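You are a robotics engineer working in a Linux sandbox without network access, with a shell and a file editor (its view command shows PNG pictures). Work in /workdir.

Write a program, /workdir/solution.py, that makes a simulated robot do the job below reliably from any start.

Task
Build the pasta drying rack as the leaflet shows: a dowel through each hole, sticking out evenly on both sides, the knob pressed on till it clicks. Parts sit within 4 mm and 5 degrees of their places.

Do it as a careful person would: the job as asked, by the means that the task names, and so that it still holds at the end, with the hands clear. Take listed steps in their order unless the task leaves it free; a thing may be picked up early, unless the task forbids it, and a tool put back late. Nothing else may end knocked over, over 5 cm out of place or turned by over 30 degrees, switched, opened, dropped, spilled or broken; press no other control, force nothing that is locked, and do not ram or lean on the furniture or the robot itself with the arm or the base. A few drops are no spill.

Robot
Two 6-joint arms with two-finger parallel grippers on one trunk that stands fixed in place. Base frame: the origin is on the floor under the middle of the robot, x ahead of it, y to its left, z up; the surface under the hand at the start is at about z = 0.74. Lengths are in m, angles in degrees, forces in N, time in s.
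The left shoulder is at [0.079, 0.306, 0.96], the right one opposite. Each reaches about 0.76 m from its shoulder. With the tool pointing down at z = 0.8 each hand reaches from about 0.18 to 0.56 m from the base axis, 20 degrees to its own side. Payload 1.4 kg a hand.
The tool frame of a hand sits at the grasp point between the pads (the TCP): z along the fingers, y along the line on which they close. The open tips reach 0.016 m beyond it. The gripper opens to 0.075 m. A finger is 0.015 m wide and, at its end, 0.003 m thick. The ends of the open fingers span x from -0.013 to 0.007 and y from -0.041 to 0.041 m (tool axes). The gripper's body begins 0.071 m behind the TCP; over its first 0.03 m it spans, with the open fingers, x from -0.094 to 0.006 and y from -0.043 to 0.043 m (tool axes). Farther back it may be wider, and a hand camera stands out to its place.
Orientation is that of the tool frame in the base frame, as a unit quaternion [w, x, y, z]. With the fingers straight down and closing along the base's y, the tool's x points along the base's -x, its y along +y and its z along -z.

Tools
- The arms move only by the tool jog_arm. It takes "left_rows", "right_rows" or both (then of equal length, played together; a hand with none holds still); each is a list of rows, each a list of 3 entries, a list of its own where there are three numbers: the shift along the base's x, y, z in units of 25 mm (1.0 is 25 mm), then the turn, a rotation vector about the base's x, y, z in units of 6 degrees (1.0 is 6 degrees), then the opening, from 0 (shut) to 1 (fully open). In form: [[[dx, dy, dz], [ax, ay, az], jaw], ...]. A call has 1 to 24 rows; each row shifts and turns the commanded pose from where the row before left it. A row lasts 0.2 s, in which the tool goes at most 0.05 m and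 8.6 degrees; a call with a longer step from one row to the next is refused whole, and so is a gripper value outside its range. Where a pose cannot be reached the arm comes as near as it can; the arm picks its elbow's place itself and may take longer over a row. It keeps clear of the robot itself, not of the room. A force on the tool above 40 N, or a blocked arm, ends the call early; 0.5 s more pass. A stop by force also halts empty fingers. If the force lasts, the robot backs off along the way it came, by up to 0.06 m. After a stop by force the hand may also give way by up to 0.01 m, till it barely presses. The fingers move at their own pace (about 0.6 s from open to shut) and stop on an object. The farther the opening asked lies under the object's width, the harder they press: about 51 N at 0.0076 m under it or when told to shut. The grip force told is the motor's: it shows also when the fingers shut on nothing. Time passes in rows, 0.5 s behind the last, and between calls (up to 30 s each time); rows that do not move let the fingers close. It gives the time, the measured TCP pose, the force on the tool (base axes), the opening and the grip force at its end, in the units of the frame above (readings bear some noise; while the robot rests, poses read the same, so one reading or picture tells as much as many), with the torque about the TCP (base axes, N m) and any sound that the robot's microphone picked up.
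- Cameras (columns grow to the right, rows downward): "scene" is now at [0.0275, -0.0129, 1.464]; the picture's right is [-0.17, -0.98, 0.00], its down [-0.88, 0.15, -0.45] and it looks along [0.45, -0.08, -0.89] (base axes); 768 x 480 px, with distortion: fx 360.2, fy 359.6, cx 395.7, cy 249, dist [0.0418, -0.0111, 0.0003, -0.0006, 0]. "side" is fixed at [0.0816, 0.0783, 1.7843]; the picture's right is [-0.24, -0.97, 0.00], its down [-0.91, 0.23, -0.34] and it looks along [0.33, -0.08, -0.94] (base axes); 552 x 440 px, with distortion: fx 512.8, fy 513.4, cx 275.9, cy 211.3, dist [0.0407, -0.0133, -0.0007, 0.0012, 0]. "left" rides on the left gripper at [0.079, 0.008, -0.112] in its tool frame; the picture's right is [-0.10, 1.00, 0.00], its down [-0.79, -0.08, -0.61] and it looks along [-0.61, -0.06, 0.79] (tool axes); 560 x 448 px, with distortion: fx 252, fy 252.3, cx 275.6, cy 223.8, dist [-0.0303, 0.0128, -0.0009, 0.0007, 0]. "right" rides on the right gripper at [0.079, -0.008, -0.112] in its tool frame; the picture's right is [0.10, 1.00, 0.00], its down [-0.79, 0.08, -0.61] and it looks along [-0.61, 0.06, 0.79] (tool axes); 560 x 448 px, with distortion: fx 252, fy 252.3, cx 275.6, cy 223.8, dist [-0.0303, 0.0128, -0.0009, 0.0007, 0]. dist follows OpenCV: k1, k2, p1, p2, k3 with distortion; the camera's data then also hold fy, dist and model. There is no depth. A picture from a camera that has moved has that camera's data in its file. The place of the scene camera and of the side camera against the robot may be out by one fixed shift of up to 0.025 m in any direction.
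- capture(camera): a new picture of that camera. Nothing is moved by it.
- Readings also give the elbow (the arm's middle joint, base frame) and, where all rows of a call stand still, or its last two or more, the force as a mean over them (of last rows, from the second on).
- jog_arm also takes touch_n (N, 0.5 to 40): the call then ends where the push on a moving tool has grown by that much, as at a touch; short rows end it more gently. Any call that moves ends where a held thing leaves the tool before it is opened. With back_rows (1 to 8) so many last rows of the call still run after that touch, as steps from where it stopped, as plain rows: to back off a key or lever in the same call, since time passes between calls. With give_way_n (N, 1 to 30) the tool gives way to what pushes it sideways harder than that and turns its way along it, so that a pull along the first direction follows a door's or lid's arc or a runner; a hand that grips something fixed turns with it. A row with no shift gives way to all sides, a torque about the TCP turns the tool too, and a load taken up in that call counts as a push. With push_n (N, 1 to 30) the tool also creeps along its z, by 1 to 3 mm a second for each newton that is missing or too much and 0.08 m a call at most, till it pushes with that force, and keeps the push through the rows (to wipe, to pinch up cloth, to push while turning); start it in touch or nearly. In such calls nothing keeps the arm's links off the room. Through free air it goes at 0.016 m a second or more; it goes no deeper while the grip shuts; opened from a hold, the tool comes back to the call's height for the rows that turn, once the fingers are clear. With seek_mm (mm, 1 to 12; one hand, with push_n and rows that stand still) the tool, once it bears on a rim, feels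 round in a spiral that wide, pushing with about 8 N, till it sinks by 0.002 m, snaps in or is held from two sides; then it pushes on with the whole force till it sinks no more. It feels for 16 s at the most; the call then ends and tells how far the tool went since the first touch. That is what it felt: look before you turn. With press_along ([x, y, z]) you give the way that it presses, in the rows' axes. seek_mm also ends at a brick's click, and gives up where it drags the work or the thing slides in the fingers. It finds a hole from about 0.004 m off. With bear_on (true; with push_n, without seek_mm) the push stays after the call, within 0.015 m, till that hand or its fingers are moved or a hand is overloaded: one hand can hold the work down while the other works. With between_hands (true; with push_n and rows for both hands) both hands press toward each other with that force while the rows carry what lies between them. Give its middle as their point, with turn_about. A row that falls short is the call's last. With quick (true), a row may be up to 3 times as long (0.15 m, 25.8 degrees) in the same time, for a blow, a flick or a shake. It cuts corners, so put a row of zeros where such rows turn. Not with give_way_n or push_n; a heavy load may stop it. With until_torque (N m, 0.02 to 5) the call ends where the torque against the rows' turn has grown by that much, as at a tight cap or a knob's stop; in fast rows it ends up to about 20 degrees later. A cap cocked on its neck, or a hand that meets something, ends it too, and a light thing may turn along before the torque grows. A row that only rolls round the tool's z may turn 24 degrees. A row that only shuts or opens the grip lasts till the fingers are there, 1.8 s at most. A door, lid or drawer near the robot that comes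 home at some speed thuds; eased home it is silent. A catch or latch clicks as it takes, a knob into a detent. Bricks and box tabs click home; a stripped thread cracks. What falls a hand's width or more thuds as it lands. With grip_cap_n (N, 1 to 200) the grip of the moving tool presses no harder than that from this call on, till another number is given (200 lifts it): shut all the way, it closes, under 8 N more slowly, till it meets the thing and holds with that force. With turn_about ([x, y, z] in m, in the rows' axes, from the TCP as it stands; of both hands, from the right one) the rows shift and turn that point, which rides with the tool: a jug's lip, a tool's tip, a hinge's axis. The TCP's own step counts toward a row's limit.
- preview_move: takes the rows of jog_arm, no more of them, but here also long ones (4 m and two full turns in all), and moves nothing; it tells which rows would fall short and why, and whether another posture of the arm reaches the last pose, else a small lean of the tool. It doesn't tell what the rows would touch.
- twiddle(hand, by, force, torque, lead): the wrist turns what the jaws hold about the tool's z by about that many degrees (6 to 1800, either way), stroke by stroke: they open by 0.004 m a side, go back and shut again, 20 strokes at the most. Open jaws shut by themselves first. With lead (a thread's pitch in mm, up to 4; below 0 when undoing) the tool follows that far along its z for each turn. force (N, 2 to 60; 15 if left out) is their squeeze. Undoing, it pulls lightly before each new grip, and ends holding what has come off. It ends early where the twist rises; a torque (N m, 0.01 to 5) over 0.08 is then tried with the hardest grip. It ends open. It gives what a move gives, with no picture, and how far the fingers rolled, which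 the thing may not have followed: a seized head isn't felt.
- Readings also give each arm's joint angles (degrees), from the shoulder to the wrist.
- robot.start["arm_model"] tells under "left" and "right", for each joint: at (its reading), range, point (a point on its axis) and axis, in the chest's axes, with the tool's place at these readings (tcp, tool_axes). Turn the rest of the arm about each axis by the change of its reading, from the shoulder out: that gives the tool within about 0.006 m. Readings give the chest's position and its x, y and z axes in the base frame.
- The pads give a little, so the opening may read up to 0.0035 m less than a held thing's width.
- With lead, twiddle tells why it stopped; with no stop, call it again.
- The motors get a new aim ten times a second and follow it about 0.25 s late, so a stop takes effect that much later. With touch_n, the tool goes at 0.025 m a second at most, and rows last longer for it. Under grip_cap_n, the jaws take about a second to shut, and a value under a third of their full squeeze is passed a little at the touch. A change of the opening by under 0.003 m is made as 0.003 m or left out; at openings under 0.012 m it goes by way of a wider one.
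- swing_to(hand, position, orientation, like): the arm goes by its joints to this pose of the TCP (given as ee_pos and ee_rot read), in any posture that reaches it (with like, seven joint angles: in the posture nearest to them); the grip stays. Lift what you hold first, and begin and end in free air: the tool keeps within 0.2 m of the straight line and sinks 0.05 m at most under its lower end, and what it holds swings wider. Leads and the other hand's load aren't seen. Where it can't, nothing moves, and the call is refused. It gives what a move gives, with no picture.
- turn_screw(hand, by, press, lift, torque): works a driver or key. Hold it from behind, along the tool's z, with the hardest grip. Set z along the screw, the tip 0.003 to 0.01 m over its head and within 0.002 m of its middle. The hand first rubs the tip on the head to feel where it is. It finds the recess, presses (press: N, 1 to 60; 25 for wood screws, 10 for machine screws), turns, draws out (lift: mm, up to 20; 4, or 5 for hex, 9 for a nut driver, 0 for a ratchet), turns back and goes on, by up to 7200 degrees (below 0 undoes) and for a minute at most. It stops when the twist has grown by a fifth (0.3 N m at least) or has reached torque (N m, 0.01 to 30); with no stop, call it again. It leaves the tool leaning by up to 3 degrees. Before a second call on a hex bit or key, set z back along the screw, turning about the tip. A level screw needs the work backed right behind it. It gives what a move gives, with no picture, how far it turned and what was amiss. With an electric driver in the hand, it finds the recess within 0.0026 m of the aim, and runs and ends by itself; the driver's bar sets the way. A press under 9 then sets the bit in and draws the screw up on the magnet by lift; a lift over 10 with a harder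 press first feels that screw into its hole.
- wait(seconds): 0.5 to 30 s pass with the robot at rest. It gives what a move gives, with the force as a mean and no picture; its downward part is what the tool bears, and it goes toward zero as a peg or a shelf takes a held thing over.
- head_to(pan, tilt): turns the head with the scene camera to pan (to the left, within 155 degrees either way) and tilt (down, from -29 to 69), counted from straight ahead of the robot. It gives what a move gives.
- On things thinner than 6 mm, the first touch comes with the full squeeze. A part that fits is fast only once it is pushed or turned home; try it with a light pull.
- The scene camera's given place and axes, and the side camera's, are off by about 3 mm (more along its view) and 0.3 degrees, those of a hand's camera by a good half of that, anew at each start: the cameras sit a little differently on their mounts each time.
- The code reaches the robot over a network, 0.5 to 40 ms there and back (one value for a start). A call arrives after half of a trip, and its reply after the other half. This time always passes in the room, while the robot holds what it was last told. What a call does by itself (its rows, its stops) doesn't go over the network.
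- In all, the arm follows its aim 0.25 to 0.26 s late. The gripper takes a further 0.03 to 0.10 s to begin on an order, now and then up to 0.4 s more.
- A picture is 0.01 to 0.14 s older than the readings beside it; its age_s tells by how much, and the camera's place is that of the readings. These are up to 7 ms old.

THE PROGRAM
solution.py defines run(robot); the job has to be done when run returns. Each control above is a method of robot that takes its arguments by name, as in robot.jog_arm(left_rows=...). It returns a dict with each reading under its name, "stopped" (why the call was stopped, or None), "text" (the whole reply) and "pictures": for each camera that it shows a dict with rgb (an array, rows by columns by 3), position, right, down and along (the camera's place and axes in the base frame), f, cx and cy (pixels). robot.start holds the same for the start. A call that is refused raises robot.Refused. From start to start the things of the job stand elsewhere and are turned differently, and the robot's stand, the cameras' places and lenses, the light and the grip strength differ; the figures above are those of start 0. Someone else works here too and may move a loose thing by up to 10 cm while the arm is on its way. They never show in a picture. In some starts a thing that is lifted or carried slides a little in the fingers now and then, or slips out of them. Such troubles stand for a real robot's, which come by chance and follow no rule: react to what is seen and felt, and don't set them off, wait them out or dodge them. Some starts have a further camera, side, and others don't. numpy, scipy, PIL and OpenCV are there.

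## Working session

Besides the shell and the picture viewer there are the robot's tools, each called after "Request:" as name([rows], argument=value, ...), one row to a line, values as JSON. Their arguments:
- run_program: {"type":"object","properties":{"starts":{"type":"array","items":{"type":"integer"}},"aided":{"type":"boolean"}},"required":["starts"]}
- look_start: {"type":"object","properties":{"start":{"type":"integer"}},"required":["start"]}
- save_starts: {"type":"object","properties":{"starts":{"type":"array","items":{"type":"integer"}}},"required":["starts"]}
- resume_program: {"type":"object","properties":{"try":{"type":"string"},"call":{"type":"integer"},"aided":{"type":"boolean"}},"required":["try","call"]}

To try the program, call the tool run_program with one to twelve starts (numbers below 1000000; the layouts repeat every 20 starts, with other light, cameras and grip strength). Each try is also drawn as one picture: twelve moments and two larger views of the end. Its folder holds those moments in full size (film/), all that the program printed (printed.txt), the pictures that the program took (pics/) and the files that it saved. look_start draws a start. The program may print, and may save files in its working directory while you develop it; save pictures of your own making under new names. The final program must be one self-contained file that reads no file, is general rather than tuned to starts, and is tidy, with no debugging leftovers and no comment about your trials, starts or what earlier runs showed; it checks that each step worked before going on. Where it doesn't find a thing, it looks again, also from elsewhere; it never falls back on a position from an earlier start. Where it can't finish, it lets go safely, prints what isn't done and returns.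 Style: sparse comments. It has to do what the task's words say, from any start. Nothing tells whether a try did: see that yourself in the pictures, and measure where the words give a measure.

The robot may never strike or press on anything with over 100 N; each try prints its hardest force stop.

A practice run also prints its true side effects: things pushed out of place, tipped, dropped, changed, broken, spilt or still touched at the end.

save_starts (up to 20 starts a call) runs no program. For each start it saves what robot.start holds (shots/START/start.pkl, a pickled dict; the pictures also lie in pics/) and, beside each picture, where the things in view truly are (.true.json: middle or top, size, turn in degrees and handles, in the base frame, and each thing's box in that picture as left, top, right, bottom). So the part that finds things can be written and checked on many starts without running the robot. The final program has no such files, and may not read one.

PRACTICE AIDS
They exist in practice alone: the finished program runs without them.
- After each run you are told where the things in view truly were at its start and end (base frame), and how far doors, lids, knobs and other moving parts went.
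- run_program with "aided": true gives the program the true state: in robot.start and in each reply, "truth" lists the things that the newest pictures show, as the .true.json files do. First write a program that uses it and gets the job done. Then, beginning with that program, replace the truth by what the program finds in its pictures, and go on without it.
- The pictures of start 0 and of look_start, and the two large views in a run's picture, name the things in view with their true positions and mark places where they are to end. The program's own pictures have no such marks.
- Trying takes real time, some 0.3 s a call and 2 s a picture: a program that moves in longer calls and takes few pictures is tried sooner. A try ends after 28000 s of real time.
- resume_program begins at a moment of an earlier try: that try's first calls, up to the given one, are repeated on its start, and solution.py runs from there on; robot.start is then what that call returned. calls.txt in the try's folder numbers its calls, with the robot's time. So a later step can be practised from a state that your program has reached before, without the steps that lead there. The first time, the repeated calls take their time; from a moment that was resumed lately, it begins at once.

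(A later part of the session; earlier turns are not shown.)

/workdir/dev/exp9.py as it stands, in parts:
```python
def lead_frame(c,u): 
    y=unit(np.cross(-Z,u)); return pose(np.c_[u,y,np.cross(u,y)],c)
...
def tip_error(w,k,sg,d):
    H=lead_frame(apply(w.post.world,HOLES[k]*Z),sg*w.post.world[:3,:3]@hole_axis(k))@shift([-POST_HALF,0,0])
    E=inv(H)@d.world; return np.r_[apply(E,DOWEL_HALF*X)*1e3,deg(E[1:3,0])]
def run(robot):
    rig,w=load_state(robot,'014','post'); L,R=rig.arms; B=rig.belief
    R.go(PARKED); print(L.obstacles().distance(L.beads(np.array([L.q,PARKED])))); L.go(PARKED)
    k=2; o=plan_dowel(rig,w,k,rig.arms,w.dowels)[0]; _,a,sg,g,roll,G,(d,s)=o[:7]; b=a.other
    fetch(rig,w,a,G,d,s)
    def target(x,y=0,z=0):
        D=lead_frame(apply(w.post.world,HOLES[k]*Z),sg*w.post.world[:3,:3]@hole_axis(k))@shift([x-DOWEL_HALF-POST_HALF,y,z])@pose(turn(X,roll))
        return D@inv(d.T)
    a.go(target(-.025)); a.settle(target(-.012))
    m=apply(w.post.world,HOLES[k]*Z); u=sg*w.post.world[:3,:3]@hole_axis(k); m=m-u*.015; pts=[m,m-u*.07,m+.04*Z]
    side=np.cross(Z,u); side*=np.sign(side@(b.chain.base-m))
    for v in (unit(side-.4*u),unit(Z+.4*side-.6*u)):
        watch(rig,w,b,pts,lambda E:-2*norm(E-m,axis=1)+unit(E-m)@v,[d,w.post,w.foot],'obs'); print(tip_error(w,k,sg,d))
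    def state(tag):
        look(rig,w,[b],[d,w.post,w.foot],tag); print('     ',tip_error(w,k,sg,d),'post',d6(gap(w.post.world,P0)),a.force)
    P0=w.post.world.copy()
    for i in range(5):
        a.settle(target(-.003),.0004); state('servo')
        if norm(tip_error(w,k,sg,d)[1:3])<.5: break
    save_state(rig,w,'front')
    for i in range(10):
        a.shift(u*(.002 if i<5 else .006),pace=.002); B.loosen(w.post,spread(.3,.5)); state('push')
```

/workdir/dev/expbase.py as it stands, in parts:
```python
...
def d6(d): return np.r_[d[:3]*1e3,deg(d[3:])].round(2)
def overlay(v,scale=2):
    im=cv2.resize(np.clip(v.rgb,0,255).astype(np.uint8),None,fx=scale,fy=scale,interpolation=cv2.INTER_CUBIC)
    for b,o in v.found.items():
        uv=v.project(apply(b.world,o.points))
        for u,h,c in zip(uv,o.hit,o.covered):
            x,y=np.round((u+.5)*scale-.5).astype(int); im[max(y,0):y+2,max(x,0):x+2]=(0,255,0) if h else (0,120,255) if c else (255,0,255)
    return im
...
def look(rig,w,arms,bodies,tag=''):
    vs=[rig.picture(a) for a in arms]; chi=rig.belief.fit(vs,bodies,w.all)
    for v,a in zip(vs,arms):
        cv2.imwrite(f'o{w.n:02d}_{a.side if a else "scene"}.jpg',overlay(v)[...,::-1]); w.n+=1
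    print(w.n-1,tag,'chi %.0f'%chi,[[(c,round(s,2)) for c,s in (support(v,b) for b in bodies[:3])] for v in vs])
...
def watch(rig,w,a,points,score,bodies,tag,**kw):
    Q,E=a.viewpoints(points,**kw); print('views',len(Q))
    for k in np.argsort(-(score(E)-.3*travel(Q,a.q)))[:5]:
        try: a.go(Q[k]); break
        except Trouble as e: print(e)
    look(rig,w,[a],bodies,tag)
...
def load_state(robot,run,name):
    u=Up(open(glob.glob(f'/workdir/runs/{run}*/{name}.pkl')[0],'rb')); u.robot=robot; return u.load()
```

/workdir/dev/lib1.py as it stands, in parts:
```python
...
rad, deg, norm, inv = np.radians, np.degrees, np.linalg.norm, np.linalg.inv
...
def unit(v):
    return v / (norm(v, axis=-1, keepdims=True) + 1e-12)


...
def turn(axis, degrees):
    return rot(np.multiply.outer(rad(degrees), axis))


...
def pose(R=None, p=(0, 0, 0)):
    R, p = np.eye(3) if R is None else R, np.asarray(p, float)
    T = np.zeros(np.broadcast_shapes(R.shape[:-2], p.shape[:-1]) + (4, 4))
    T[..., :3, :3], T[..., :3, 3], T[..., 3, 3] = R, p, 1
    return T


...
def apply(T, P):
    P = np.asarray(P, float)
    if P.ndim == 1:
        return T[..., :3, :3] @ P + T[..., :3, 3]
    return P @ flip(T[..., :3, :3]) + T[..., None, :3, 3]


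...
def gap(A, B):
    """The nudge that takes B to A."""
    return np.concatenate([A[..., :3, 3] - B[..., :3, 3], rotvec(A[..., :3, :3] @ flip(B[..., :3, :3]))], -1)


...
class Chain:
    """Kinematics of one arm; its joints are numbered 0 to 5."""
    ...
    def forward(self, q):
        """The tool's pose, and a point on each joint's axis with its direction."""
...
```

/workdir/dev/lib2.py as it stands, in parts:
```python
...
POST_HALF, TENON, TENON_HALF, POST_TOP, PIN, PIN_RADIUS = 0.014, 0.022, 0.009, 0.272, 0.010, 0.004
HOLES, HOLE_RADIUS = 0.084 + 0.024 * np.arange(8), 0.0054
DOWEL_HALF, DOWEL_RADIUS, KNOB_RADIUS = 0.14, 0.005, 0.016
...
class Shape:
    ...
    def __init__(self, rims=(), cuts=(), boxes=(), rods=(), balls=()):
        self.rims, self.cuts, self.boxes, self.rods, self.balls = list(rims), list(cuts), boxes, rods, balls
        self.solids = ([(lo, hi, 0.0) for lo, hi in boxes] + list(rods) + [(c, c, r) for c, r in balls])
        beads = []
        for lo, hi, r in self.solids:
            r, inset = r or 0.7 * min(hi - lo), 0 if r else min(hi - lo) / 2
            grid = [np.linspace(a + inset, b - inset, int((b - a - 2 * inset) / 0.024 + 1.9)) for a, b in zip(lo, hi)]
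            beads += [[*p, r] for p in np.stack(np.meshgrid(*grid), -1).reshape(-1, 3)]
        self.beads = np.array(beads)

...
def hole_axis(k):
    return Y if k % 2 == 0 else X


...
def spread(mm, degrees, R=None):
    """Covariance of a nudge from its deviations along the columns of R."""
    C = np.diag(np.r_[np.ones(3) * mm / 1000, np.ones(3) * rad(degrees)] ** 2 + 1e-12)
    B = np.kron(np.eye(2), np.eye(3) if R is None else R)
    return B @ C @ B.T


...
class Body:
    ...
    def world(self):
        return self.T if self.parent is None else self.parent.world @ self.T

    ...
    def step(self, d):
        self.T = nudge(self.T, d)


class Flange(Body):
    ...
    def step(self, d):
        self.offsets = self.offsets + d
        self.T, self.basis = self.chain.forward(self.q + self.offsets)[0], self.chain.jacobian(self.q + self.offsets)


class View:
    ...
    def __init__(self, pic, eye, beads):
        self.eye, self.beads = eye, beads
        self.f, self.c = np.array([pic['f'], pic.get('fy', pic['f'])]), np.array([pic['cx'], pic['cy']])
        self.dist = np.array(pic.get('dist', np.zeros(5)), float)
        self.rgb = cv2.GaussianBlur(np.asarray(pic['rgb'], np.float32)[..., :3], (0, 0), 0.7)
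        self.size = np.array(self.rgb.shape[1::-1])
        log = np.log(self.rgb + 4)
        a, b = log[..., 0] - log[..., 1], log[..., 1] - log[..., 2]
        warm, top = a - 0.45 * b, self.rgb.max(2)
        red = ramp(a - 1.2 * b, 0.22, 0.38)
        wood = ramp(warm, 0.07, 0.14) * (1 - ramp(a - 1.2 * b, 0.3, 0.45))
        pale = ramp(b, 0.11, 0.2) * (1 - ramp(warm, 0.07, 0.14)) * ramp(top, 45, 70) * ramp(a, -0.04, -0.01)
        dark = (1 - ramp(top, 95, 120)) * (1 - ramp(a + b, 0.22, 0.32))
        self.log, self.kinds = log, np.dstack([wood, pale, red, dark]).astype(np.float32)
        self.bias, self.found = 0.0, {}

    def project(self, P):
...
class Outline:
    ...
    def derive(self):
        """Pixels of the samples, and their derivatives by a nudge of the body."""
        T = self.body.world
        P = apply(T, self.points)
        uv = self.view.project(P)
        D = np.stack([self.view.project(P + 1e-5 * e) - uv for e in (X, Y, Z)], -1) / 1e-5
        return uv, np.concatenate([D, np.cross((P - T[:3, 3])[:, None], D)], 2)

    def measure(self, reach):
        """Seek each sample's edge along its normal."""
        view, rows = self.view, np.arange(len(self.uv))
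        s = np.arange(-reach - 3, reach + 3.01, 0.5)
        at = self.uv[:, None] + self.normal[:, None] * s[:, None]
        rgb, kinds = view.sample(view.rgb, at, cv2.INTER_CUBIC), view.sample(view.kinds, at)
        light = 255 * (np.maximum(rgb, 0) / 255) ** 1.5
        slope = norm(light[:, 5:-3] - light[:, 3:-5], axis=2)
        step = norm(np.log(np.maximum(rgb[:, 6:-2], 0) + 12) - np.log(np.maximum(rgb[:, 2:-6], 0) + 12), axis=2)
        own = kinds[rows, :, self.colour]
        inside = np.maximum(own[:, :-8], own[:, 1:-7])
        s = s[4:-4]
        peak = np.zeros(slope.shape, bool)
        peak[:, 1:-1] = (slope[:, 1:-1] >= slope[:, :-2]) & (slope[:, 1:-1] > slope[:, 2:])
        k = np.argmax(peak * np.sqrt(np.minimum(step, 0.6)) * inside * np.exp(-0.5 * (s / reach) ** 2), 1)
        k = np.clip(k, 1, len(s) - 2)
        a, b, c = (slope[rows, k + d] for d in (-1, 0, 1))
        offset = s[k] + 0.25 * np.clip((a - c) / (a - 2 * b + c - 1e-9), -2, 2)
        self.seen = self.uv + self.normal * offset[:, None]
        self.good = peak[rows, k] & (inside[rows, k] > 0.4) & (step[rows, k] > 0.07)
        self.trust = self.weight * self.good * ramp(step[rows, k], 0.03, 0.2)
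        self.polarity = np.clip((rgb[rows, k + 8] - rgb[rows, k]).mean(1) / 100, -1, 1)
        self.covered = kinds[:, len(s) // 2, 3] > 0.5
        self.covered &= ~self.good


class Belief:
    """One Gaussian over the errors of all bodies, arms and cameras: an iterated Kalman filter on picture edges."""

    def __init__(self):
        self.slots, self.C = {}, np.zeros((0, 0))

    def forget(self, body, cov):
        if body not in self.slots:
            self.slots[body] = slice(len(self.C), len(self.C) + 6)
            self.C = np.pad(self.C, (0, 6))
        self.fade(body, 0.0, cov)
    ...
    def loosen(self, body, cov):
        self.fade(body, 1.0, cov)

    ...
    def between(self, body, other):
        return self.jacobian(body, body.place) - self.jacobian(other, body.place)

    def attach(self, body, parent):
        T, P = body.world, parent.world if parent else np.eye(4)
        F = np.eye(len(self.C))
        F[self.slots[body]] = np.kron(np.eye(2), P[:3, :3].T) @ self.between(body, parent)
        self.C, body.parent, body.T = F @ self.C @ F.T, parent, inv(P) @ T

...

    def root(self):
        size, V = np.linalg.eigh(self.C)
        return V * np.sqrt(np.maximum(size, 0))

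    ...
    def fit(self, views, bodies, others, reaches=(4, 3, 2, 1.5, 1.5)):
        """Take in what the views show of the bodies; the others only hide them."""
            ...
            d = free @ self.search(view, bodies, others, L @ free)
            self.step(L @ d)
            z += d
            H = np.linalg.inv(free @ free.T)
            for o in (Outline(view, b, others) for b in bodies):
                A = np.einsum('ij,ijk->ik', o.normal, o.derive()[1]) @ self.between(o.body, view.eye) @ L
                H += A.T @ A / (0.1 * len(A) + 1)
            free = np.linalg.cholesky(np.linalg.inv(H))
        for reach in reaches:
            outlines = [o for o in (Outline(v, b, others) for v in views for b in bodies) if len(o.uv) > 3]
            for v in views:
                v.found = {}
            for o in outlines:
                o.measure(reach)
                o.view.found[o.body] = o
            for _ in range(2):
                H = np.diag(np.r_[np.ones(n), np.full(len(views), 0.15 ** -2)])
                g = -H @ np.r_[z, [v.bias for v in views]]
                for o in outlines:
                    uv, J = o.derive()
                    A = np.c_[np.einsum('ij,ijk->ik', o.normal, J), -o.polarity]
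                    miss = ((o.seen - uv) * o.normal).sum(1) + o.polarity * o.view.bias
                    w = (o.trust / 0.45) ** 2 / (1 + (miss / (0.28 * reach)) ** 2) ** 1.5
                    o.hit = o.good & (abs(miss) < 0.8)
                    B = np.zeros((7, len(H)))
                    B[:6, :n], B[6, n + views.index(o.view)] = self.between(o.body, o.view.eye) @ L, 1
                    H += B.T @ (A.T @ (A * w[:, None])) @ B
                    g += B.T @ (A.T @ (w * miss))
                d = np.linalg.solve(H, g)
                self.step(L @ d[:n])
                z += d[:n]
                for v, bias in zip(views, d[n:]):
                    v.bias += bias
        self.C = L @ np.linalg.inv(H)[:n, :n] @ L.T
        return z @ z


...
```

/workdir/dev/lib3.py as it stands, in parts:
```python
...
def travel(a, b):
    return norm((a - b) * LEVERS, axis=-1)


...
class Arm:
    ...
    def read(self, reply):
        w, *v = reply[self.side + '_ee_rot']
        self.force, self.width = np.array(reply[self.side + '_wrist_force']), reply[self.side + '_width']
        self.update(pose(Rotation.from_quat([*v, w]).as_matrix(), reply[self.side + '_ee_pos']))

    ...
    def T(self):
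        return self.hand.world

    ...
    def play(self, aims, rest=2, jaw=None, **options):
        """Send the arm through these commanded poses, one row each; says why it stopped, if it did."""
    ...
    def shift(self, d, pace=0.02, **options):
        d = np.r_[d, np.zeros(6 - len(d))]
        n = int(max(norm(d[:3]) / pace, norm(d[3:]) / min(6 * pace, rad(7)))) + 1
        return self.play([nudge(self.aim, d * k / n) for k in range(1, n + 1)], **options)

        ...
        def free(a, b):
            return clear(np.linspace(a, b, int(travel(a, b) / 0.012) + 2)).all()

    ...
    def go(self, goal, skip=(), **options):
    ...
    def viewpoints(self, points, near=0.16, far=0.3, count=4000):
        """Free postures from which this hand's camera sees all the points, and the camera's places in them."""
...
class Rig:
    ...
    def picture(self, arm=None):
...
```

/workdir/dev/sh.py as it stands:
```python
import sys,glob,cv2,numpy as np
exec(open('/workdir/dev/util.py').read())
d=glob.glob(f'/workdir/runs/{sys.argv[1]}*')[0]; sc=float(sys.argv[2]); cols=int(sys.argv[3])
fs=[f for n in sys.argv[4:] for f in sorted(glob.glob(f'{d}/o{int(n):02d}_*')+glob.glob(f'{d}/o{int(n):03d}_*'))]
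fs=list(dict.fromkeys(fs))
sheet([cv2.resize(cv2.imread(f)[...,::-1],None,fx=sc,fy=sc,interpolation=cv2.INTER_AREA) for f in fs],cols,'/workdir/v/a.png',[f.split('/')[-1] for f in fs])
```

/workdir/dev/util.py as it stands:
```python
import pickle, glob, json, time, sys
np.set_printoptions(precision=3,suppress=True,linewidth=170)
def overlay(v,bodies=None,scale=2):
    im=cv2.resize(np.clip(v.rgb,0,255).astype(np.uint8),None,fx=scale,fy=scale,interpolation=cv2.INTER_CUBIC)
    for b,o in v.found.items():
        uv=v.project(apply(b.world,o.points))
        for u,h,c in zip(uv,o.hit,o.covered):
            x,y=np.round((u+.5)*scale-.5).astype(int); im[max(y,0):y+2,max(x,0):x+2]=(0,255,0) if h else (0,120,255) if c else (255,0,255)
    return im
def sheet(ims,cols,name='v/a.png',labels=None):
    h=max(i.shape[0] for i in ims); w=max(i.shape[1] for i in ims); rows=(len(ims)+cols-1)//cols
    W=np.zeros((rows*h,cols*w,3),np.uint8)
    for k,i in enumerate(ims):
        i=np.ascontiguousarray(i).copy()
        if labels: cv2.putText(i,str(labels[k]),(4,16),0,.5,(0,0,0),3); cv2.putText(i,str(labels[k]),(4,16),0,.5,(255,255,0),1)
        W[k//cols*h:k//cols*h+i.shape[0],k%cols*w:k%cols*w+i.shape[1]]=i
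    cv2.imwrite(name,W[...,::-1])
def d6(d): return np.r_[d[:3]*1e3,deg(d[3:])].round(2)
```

```bash
cd /workdir; cat > dev/an10.py <<'E'
for f in('lib1','util'): exec(open(f'dev/{f}.py').read())
np.set_printoptions(precision=2)
st=pickle.load(open('shots/9/start.pkl','rb')); C=Chain(st['arm_model']['right'],st['chest position']); q=rad([20,15,100,50,75,-20])
L=pickle.load(open(glob.glob('runs/016*/log.pkl')[0],'rb'))
for tag in('step','dither1','dither2','ramp','jump'):
    E=np.array([d6(gap(C.forward(q+rad(r))[0],C.forward(q+rad(c))[0])) for t,c,r,tm in L if t==tag]); print(tag,E.mean(0),E.std(0))
    if tag in('step',): print(E[:28])
print([round(l[3],1) for l in L[:10]]); print(C.forward(q)[0])
E
python dev/an10.py
```

```text
step [-0.68 -0.31 -0.42 -0.16  0.09 -0.08] [0.67 0.56 0.62 0.23 0.18 0.2 ]
[[-0.17 -0.88 -0.47 -0.44  0.14 -0.21]
 [-0.74 -1.47 -1.02 -0.3  -0.05 -0.2 ]
 [ 0.64 -1.25  0.33 -0.11 -0.08 -0.17]
 [ 0.53 -1.07  0.52 -0.01 -0.21 -0.07]
 [-0.01 -0.15  0.03  0.02 -0.09  0.16]
 [-0.37 -0.4   0.23  0.13 -0.13  0.22]
 [ 0.02  0.35 -0.13  0.17  0.05  0.37]
 [ 0.46  0.18  0.55  0.1  -0.14  0.19]
 [-1.17 -0.24 -0.59  0.15 -0.06  0.25]
 [-0.89  0.25 -0.24  0.1  -0.12  0.11]
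 [-0.18  1.31  0.48  0.13 -0.39  0.36]
 [-0.02  0.23  0.93  0.21 -0.28  0.13]
 [-0.74  0.11  0.16  0.23 -0.05  0.24]
 [-0.35  0.1   0.41  0.39 -0.2   0.25]
 [-0.19 -0.32  0.46  0.18  0.06  0.01]
 [ 0.04 -0.55  0.23  0.01  0.17 -0.11]
 [-1.1   0.19 -0.96 -0.25  0.2  -0.03]
 [-0.37 -0.06 -0.57 -0.13  0.25 -0.21]
 [-1.14 -0.22 -0.82 -0.16  0.11 -0.28]
 [-0.85  0.58 -0.69 -0.27  0.14 -0.28]
 [ 0.09  0.55 -0.25 -0.21  0.12 -0.09]
 [-0.49 -0.23 -1.   -0.19  0.39 -0.33]
 [-1.63 -0.24 -0.97 -0.32  0.39 -0.16]
 [-1.03 -0.11 -0.8  -0.37  0.25 -0.21]
 [-1.05 -0.19 -0.34 -0.22  0.15 -0.1 ]
 [-0.24 -0.84 -0.11 -0.31  0.1  -0.11]
 [-0.12 -0.46 -0.57 -0.32  0.14 -0.27]
 [-0.66 -0.11 -0.83 -0.3   0.31 -0.06]]
dither1 [-0.82  0.34 -0.47 -0.05  0.05  0.08] [0.41 0.38 0.7  0.07 0.08 0.11]
dither2 [-1.06 -0.45  0.29 -0.04 -0.06  0.09] [0.48 0.27 0.43 0.08 0.09 0.09]
ramp [-1.54 -0.23  1.23  0.39 -0.55  0.37] [0.71 0.56 0.69 0.09 0.11 0.13]
jump [-0.82 -0.3   1.47  0.36 -0.57  0.36] [0.55 0.82 0.88 0.07 0.13 0.15]
[5.1, 6.1, 7.1, 8.1, 9.1, 10.1, 11.1, 12.0, 13.0, 14.0]
[[-0.72 -0.68  0.15  0.39]
 [-0.61  0.72  0.33 -0.15]
 [-0.33  0.15 -0.93  0.92]
 [ 0.    0.    0.    1.  ]]
```

```bash
cd /workdir
grep -n "165\.\|164\." runs/015_start9/calls.txt; head -3 runs/015_start9/calls.txt; python - <<'E'
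s=open('/workdir/dev/lib2.py').read()
s=s.replace('''        """Seek each sample's edge along its normal."""
        view, rows = self.view, np.arange(len(self.uv))
        s = np.arange(-reach - 3, reach + 3.01, 0.5)
''','''        """Seek each sample's edge along its normal, as far as its reach."""
        view, rows, self.reach = self.view, np.arange(len(self.uv)), reach
        s = np.arange(-np.ceil(reach.max()) - 3, np.ceil(reach.max()) + 3.01, 0.5)
''')
s=s.replace('''        k = np.argmax(peak *''','''        peak &= abs(s) <= reach[:, None] + 0.5
        k = np.argmax(peak *''').replace("np.exp(-0.5 * (s / reach) ** 2)","np.exp(-0.5 * (s / reach[:, None]) ** 2)")
a=s.index("        for reach in reaches:\n            outlines")
s=s[:a]+s[a:].replace('''        for reach in reaches:
            outlines''','''        doubt = free @ free.T
        for reach in reaches:
            outlines''',1).replace('''                o.measure(reach)
''','''                A = np.einsum('ij,ijk->ik', o.normal, o.derive()[1]) @ self.between(o.body, o.view.eye) @ L
                o.measure(np.clip(3 * np.sqrt(((A @ doubt) * A).sum(1)), reach, 10))
''',1).replace("(0.28 * reach)","(0.28 * o.reach)").replace('''                    v.bias += bias
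        self.C = L @ np.linalg.inv(H)[:n, :n] @ L.T
''','''                    v.bias += bias
            doubt = inv(H)[:n, :n]
        self.C = L @ doubt @ L.T
''')
open('/workdir/dev/lib2.py','w').write(s)
s=open('/workdir/dev/exp9.py').read()
open('/workdir/dev/exp9b.py','w').write(s[:s.index('def run(robot)')])
E
cat > dev/exp11.py <<'E'
def run(robot):
    rig,w=load_state(robot,'015','front'); L,R=rig.arms; B=rig.belief; a,b=R,L; k=2; sg=-1; roll=-30
    d=[x for x in w.dowels if x.parent][0]
    def target(x,y=0,z=0):
        D=lead_frame(apply(w.post.world,HOLES[k]*Z),sg*w.post.world[:3,:3]@hole_axis(k))@shift([x-DOWEL_HALF-POST_HALF,y,z])@pose(turn(X,roll))
        return D@inv(d.T)
    u=sg*w.post.world[:3,:3]@hole_axis(k); m=apply(w.post.world,HOLES[k]*Z)-u*.015; pts=[m,m-u*.07,m+.04*Z]
    side=np.cross(Z,u); side*=np.sign(side@(b.chain.base-m)); P0=w.post.world.copy(); lf=lead_frame(m,u)[:3,:3]
    def state(tag):
        look(rig,w,[b],[d,w.post,w.foot],tag); e=tip_error(w,k,sg,d); print('     ',e,'post',d6(gap(w.post.world,P0))); return e
    a.shift(-u*.006); B.loosen(d,spread([3,0,0],0,d.T[:3,:3]))
    v=unit(side-.9*u+.6*Z); watch(rig,w,b,pts,lambda E:-2*norm(E-m,axis=1)+3*unit(E-m)@v,[d,w.post,w.foot],'obs'); print(tip_error(w,k,sg,d))
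    def tip_to(p,rest=2):
        a.shift(lf@(np.array(p)-tip_error(w,k,sg,d)[:3])*1e-3,pace=.004,rest=rest)
    for off in [(0,0),(0,0),(1,0),(0,1),(-1,0),(0,-1),(2,0),(0,2)]:
        for i in range(6):
            tip_to([-3,*off]); 
            if norm(tip_error(w,k,sg,d)[1:3]-off)<.5: break
        B.loosen(w.post,spread(.2,.2)); e=state('pre')
        if norm(e[1:3]-off)>.7:
            for i in range(6):
                tip_to([-3,*off]); 
                if norm(tip_error(w,k,sg,d)[1:3]-off)<.5: break
            e=state('pre')
        a.shift(u*.006,pace=.001); B.loosen(w.post,spread(.2,.7)); state('touch')
        a.shift(u*.009,pace=.002); B.loosen(w.post,spread(.2,.7)); state('push')
        a.shift(-u*.018,pace=.003); B.loosen(w.post,spread(.2,.7)); state('back')
E
cat dev/lib1.py dev/lib2.py dev/lib3.py dev/expbase.py dev/exp9b.py dev/exp11.py > solution.py
```

```text
107:107 164.0 s jog_arm
108:108 165.0 s jog_arm
109:109 165.0 s capture
1 2.6 s jog_arm
2 6.5 s jog_arm
3 7.7 s head_to
```

Request:
resume_program(try="015_start9", call=109, aided=true)

```text
start 9: the program ran to its end; ended at 310 s after 135 calls; force stops 0; side effects: rack dowel is still touched; picture: runs/017_start9/film.png
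truly, at the start (base frame, m): rack foot middle [0.558, -0.061, 0.755], turned -127.0 degrees; rack post middle [0.493, 0.107, 0.754], turned -95.0 degrees; long dowel middle [0.498, 0.319, 0.757], turned 6.0 degrees; long dowel middle [0.502, 0.279, 0.757], turned 6.0 degrees; long dowel middle [0.483, -0.214, 0.757], turned -5.0 degrees; long dowel middle [0.48, -0.254, 0.757], turned -5.0 degrees; long dowel middle [0.506, 0.239, 0.757], turned 6.0 degrees; long dowel middle [0.511, 0.201, 0.757], turned 6.0 degrees; long dowel middle [0.476, -0.294, 0.757], turned -5.0 degrees; long dowel middle [0.472, -0.332, 0.757], turned -5.0 degrees; red knob middle [0.361, -0.004, 0.756], turned -156.0 degrees; gingerbread man middle [0.395, 0.568, 0.778], turned -90.0 degrees; short peppermint stick middle [0.42, 0.512, 0.769], turned -90.0 degrees; fir tree cookie middle [0.445, 0.568, 0.779], turned -90.0 degrees; short peppermint stick middle [0.47, 0.512, 0.769], turned -90.0 degrees; dowel rest middle [0.478, -0.273, 0.748], turned -95.0 degrees
truly, at the end (base frame, m): rack foot middle [0.561, -0.053, 0.755], turned -128.0 degrees; rack post middle [0.561, -0.052, 0.889], turned -128.0 degrees; long dowel middle [0.498, 0.319, 0.757], turned 6.0 degrees; long dowel middle [0.502, 0.279, 0.757], turned 6.0 degrees; long dowel middle [0.459, -0.182, 0.875], turned 53.0 degrees; long dowel middle [0.48, -0.255, 0.757], turned -5.0 degrees; long dowel middle [0.506, 0.239, 0.757], turned 6.0 degrees; long dowel middle [0.511, 0.201, 0.757], turned 6.0 degrees; long dowel middle [0.476, -0.295, 0.757], turned -5.0 degrees; long dowel middle [0.473, -0.334, 0.757], turned -4.0 degrees; red knob middle [0.361, -0.004, 0.756], turned -156.0 degrees; dowel rest middle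 [0.478, -0.275, 0.748], turned -94.0 degrees; leaflet middle [0.776, 0.031, 0.873], turned -90.0 degrees; dowel rest middle [0.504, 0.26, 0.748], turned -84.0 degrees
195, 0.94), (0, 0.0)]]
      [-2.69 -1.31 -1.16 -0.08 -1.31] post [ 1.15  1.96 -0.31 -0.25  0.61 -0.17]
48 touch chi 4 [[(60, 0.98), (196, 0.93), (0, 0.0)]]
      [ 2.99 -2.24 -3.82 -0.49 -1.96] post [ 1.21  1.99 -0.38 -0.59  0.73 -0.21]
49 push chi 13 [[(60, 0.97), (191, 0.92), (4, 1.0)]]
      [ 3.56 -0.46  1.36 -0.12 -2.84] post [ 1.35  1.71 -0.24 -1.92  1.76 -0.28]
50 back chi 11 [[(66, 0.98), (204, 0.94), (0, 0.0)]]
      [-6.95  0.78 -1.41  0.27 -1.34] post [ 1.47  1.88 -0.43 -0.35  0.62 -0.22]
51 pre chi 3 [[(67, 0.99), (200, 0.93), (0, 0.0)]]
      [-4.3   0.65 -1.29  0.09 -1.38] post [ 1.62  1.98 -0.52 -0.32  0.56 -0.19]
52 pre chi 1 [[(67, 0.99), (198, 0.93), (0, 0.0)]]
      [-3.96  0.23 -1.13 -0.05 -1.42] post [ 1.71  2.03 -0.55 -0.32  0.53 -0.2 ]
53 touch chi 3 [[(58, 0.95), (187, 0.9), (4, 1.0)]]
      [ 3.04 -2.53 -2.07 -0.44 -1.85] post [ 1.7   1.9  -0.65 -0.58  0.69 -0.17]
54 push chi 14 [[(62, 0.98), (192, 0.93), (3, 0.75)]]
      [ 3.51 -0.85  1.45 -0.16 -3.13] post [ 1.71  1.93 -0.42 -2.01  2.02 -0.35]
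55 back chi 15 [[(67, 0.99), (205, 0.94), (4, 1.0)]]
      [-6.29  1.56 -2.4   0.17 -1.73] post [ 1.83  2.04 -0.72 -0.41  0.73 -0.3 ]
56 pre chi 3 [[(65, 0.96), (201, 0.93), (4, 1.0)]]
      [-3.91  2.62 -1.11  0.02 -1.77] post [ 1.99  2.14 -0.82 -0.39  0.68 -0.3 ]
57 pre chi 5 [[(69, 1.0), (199, 0.91), (4, 1.0)]]
      [-3.11  2.77 -0.19 -0.01 -1.71] post [ 2.08  2.19 -0.88 -0.4   0.65 -0.3 ]
58 touch chi 4 [[(60, 0.98), (198, 0.92), (4, 1.0)]]
      [ 2.72  1.09 -2.05 -0.49 -1.84] post [ 2.2   2.22 -0.94 -0.39  0.57 -0.23]
59 push chi 7 [[(61, 0.98), (192, 0.91), (4, 1.0)]]
      [ 7.09  2.71  0.75 -0.4  -2.74] post [ 2.35  2.09 -0.66 -1.67  1.06 -0.52]
60 back chi 9 [[(66, 0.98), (205, 0.93), (4, 1.0)]]
      [-5.88  3.19  1.45 -0.56 -1.19] post [ 2.45  2.13 -0.88 -0.35  0.35 -0.93]
61 pre chi 4 [[(66, 0.97), (198, 0.92), (4, 1.0)]]
      [-2.91  0.68  0.57 -1.02 -1.35] post [ 2.48  2.23 -0.94 -0.37  0.35 -0.95]
62 pre chi 1 [[(67, 0.99), (200, 0.92), (4, 1.0)]]
      [-3.71 -0.    1.04 -1.02 -1.42] post [ 2.54  2.25 -1.   -0.35  0.35 -0.95]
63 touch chi 3 [[(60, 0.98), (194, 0.9), (4, 1.0)]]
      [ 2.42 -2.86  0.67 -1.37 -1.72] post [ 2.47  2.24 -1.04 -0.48  0.48 -0.97]
64 push chi 21 [[(62, 0.98), (191, 0.92), (4, 1.0)]]
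      [ 3.38 -1.2   3.18 -0.47 -3.57] post [ 2.6   2.47 -0.83 -2.1   2.12 -0.51]
65 back chi 14 [[(65, 0.97), (204, 0.92), (4, 1.0)]]
      [-8.54  0.05  2.27 -0.03 -1.79] post [ 2.74  2.64 -1.14 -0.51  0.83 -0.39]
```

```bash
cd /workdir; paste - - < runs/017_start9/printed.txt | sed 's/\[\[.*\]\]//' | cut -c1-150 | head -30
```

```text
views 818	26 obs chi 12 
[-10.62   5.22  -1.36   0.63  -0.05]	27 pre chi 4 
      [-3.38  1.88 -0.82  0.33 -0.16] post [-0.29  0.2   0.13  0.05  0.01 -0.01]	28 pre chi 3 
      [-2.92 -0.14  0.88  0.2  -0.04] post [-0.32  0.19  0.14  0.05  0.01 -0.02]	29 touch chi 5 
      [ 2.88  0.12  0.97 -0.07 -0.04] post [-0.38  0.26  0.07  0.    0.01 -0.12]	30 push chi 1 
      [12.34  0.66  0.04 -0.1  -0.33] post [-0.43  0.26  0.15 -0.08  0.09 -0.1 ]	31 back chi 1 
      [-5.92  2.95  1.96  0.5  -0.3 ] post [-0.44  0.23  0.2  -0.17  0.2  -0.01]	32 pre chi 7 
      [-3.03 -0.12 -0.65  0.17 -0.22] post [-0.43  0.47  0.15  0.01  0.08  0.01]	33 touch chi 1 
      [ 1.08 -2.15  1.87 -0.11 -0.48] post [-0.45  0.48  0.24 -0.3   0.27 -0.  ]	34 push chi 29 
      [ 2.07  0.31  2.88  0.43 -2.35] post [-0.38  0.82  0.32 -1.63  2.02 -0.12]	35 back chi 14 
      [-7.87  1.03 -1.03  0.45 -0.77] post [-0.26  0.92  0.1  -0.11  0.43 -0.13]	36 pre chi 7 
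      [-3.73  1.64 -1.54  0.17 -0.81] post [-0.14  1.17  0.05 -0.1   0.37 -0.1 ]	37 pre chi 2 
      [-2.8   0.03 -0.28  0.02 -0.66] post [-0.07  1.19  0.   -0.09  0.31 -0.09]	38 touch chi 3 
      [ 1.46 -1.24 -1.69 -0.18 -1.75] post [-0.07  1.13  0.09 -0.82  0.77 -0.06]	39 push chi 23 
      [ 2.7   0.72  2.04  0.28 -2.47] post [ 0.02  1.47  0.16 -1.83  1.99 -0.2 ]	40 back chi 18 
      [-6.67  1.39 -1.19  0.32 -1.11] post [ 0.14  1.6  -0.13 -0.21  0.63 -0.25]	41 pre chi 2 
      [-3.52  1.    0.77  0.08 -0.96] post [ 0.28  1.75 -0.18 -0.18  0.52 -0.25]	42 pre chi 5 
      [-3.33  0.61  0.55  0.04 -0.93] post [ 0.34  1.82 -0.19 -0.18  0.48 -0.24]	43 touch chi 1 
      [ 2.56 -1.71  0.76 -0.32 -1.23] post [ 0.43  1.87 -0.17 -0.36  0.58 -0.17]	44 push chi 16 
      [ 2.96 -0.6   3.09 -0.03 -2.71] post [ 0.71  1.65  0.03 -1.86  1.88 -0.3 ]	45 back chi 12 
      [-7.14  0.99 -0.07  0.42 -1.21] post [ 0.89  1.83 -0.17 -0.29  0.72 -0.17]	46 pre chi 4 
      [-3.85 -0.78 -1.1  -0.02 -1.29] post [ 1.02  1.99 -0.24 -0.27  0.65 -0.18]	47 pre chi 4 
      [-2.69 -1.31 -1.16 -0.08 -1.31] post [ 1.15  1.96 -0.31 -0.25  0.61 -0.17]	48 touch chi 4 
      [ 2.99 -2.24 -3.82 -0.49 -1.96] post [ 1.21  1.99 -0.38 -0.59  0.73 -0.21]	49 push chi 13 
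      [ 3.56 -0.46  1.36 -0.12 -2.84] post [ 1.35  1.71 -0.24 -1.92  1.76 -0.28]	50 back chi 11 
      [-6.95  0.78 -1.41  0.27 -1.34] post [ 1.47  1.88 -0.43 -0.35  0.62 -0.22]	51 pre chi 3 
      [-4.3   0.65 -1.29  0.09 -1.38] post [ 1.62  1.98 -0.52 -0.32  0.56 -0.19]	52 pre chi 1 
      [-3.96  0.23 -1.13 -0.05 -1.42] post [ 1.71  2.03 -0.55 -0.32  0.53 -0.2 ]	53 touch chi 3 
      [ 3.04 -2.53 -2.07 -0.44 -1.85] post [ 1.7   1.9  -0.65 -0.58  0.69 -0.17]	54 push chi 14 
      [ 3.51 -0.85  1.45 -0.16 -3.13] post [ 1.71  1.93 -0.42 -2.01  2.02 -0.35]	55 back chi 15 
```

```bash
cd /workdir; python dev/sh.py 017 .5 1 28; cp v/a.png v/b.png; ls runs/017_start9/pics | head -80 | tr '\n' ' '
```

```text
136_left.json 136_left.png 140_left.json 140_left.png 144_left.json 144_left.png 147_left.json 147_left.png 149_left.json 149_left.png 152_left.json 152_left.png 154_left.json 154_left.png 162_left.json 162_left.png 164_left.json 164_left.png 166_left.json 166_left.png 168_left.json 168_left.png 176_left.json 176_left.png 184_left.json 184_left.png 186_left.json 186_left.png 188_left.json 188_left.png 190_left.json 190_left.png 198_left.json 198_left.png 200_left.json 200_left.png 202_left.json 202_left.png 204_left.json 204_left.png 206_left.json 206_left.png 214_left.json 214_left.png 222_left.json 222_left.png 224_left.json 224_left.png 226_left.json 226_left.png 228_left.json 228_left.png 236_left.json 236_left.png 240_left.json 240_left.png 242_left.json 242_left.png 244_left.json 244_left.png 246_left.json 246_left.png 254_left.json 254_left.png 258_left.json 258_left.png 260_left.json 260_left.png 262_left.json 262_left.png 264_left.json 264_left.png 269_left.json 269_left.png 276_left.json 276_left.png 278_left.json 278_left.png 280_left.json 280_left.png 
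```

View /workdir/v/b.png

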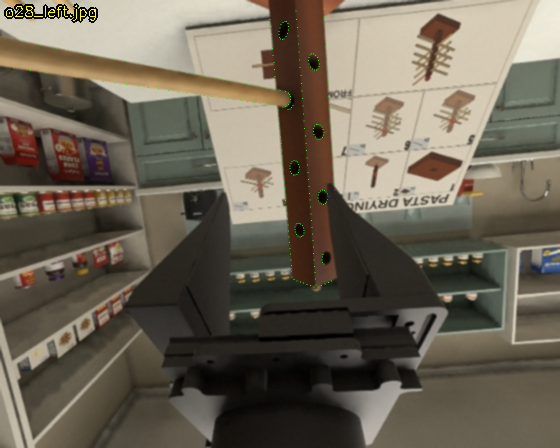

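```bash
cd /workdir; python - <<'E'
import glob,cv2,numpy as np
exec(open('dev/util.py').read())
fs=sorted(glob.glob('runs/017_start9/pics/*.png')); ims=[]
for f in fs: ims.append(cv2.resize((255*(cv2.imread(f)[70:130,255:325,::-1]/255)**.7).astype(np.uint8),None,fx=3,fy=3,interpolation=cv2.INTER_CUBIC))
sheet(ims,8,labels=[26+i for i in range(len(fs))])
E
```

```text
(no output)
```

View /workdir/v/a.png

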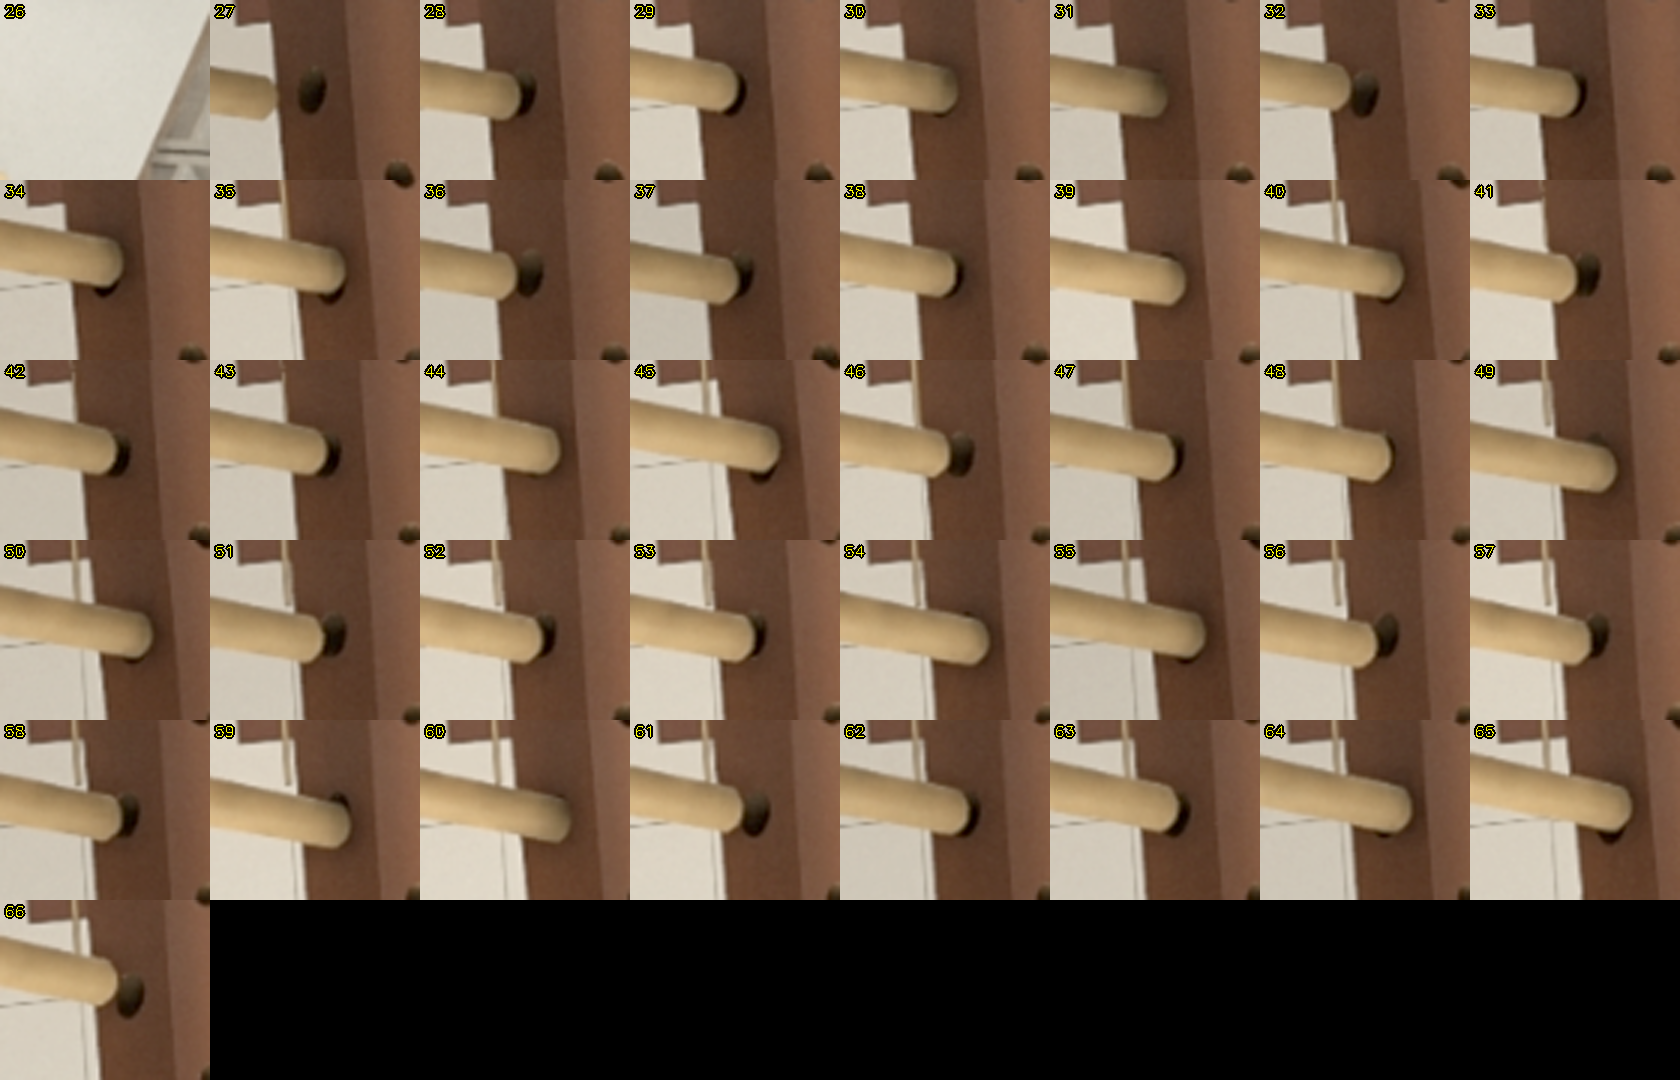

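```bash
cd /workdir; python - <<'E'
s=open('/workdir/dev/lib2.py').read()
a=s.index("            for _ in range(2):\n                H = np.diag"); b=s.index("        self.C = L @ doubt @ L.T")
s=s[:a]+'''            for _ in range(2):
                H, g = np.eye(n), -z
                for o in outlines:
                    info, pull = o.equations()
                    B = self.between(o.body, o.view.eye) @ L
                    H, g = H + B.T @ info @ B, g + B.T @ pull
                d = np.linalg.solve(H, g)
                self.step(L @ d)
                z += d
            doubt = inv(H)
'''+s[b:]
s=s.replace('''        self.covered &= ~self.good
''','''        self.covered &= ~self.good

    def equations(self):
        """Normal equations for a nudge of the body. Blur and shading shift and widen an outline as a whole."""
        uv, J = self.derive()
        A = np.c_[np.einsum('ij,ijk->ik', self.normal, J), self.polarity, self.normal, np.ones(len(uv))]
        miss = ((self.seen - uv) * self.normal).sum(1)
        w = (self.trust / 0.45) ** 2 / (1 + (miss / (0.3 * self.reach)) ** 2) ** 1.5
        self.hit = self.good & (abs(miss) < 0.9)
        H, g = A.T @ (A * w[:, None]), A.T @ (w * miss)
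        K = H[:6, 6:] @ inv(H[6:, 6:] + np.diag(np.array([0.2, 0.12, 0.12, self.body.shape.swell]) ** -2))
        return H[:6, :6] - K @ H[6:, :6], g[:6] - K @ g[6:]
''')
s=s.replace("        self.bias, self.found = 0.0, {}\n","        self.found = {}\n")
s=s.replace("        self.solids = ([","        self.swell = 1.0 if rods else 0.2\n        self.solids = ([")
s=s.replace('''    def root(self):''','''    def learn(self, J, miss, sigma):
        """Take in that J times the errors comes to miss, give or take sigma."""
        K = self.C @ J.T @ inv(J @ self.C @ J.T + np.diag(np.square(sigma)))
        self.step(K @ miss)
        self.C = self.C - K @ J @ self.C

    def root(self):''')
open('/workdir/dev/lib2.py','w').write(s)
E
cat > dev/exp11.py <<'E'
def run(robot):
    rig,w=load_state(robot,'015','front'); L,R=rig.arms; B=rig.belief; a,b=R,L; k=2; sg=-1; roll=-30
    d=[x for x in w.dowels if x.parent][0]
    u=sg*w.post.world[:3,:3]@hole_axis(k); m=apply(w.post.world,HOLES[k]*Z)-u*.015; pts=[m,m-u*.07,m+.04*Z]
    side=np.cross(Z,u); side*=np.sign(side@(b.chain.base-m)); P0=w.post.world.copy(); lf=lead_frame(m,u)[:3,:3]
    B.attach(w.post,w.foot)
    def state(tag):
        vs=[rig.picture(b)]; chi=B.fit(vs,[d,w.post,w.foot],w.all); cv2.imwrite(f'o{w.n:02d}_.jpg',overlay(vs[0])[...,::-1]); w.n+=1
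        e=tip_error(w,k,sg,d); return e,chi
    def touched(): B.loosen(w.foot,spread([1.5,1.5,.1],[.1,.1,.5])); B.loosen(w.post,spread(.1,[.8,.8,.3])); B.loosen(d,spread(.1,.15))
    a.shift(-u*.006); B.loosen(d,spread([3,1,1],[0,.5,.5],d.T[:3,:3])); touched()
    V=[unit(side-.1*u+.1*Z),unit(.3*side-.7*u+Z)]
    def view(v):
        Q,E=b.viewpoints(pts); b.go(Q[np.argmax(-2*norm(E-m,axis=1)+3*unit(E-m)@v-.3*travel(Q,b.q))]); e,chi=state('v'); print(w.n-1,'view',unit(b.eye.place-m)@lf,e,round(chi))
    def tip_to(p,rest=2):
        a.shift(lf@(np.array(p)-tip_error(w,k,sg,d)[:3])*1e-3,pace=.004,rest=rest)
    def stir(r,per,x1):
        A=a.aim; n=22; t=np.arange(1,n+1); rr=r*np.minimum(t/4,1)*np.minimum((n-t)/3,1)
        P=np.c_[x1*t/n,rr*np.cos(t*2*np.pi/per),rr*np.sin(t*2*np.pi/per)]*1e-3
        a.play([shift(lf@p)@A for p in P],rest=1)
    rng=np.random.default_rng(1)
    for trial in range(16):
        if trial%4==0: view(V[0]); view(V[1])
        for i in range(4):
            tip_to([-2.5,0,0])
            if i==1: state('mid')
            if i and norm(tip_error(w,k,sg,d)[1:3])<.8: break
        e0=tip_error(w,k,sg,d); r=[0,1.5,2.5,3.5][trial%4]
        stir(r,5,9); e1=tip_error(w,k,sg,d); a.shift(u*.008,pace=.002); touched(); e2,chi=state('push')
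        print(w.n-1,'r',r,'pre',e0,'stirred',e1[:3],'end',e2,'lean %.1f'%deg(np.arccos(w.post.world[2,2])),'IN' if e2[0]>8 else 'out',round(chi))
        a.shift(-u*.02,pace=.003); touched(); state('back')
E
cat dev/lib1.py dev/lib2.py dev/lib3.py dev/expbase.py dev/exp9b.py dev/exp11.py > solution.py
```

```text
(no output)
```

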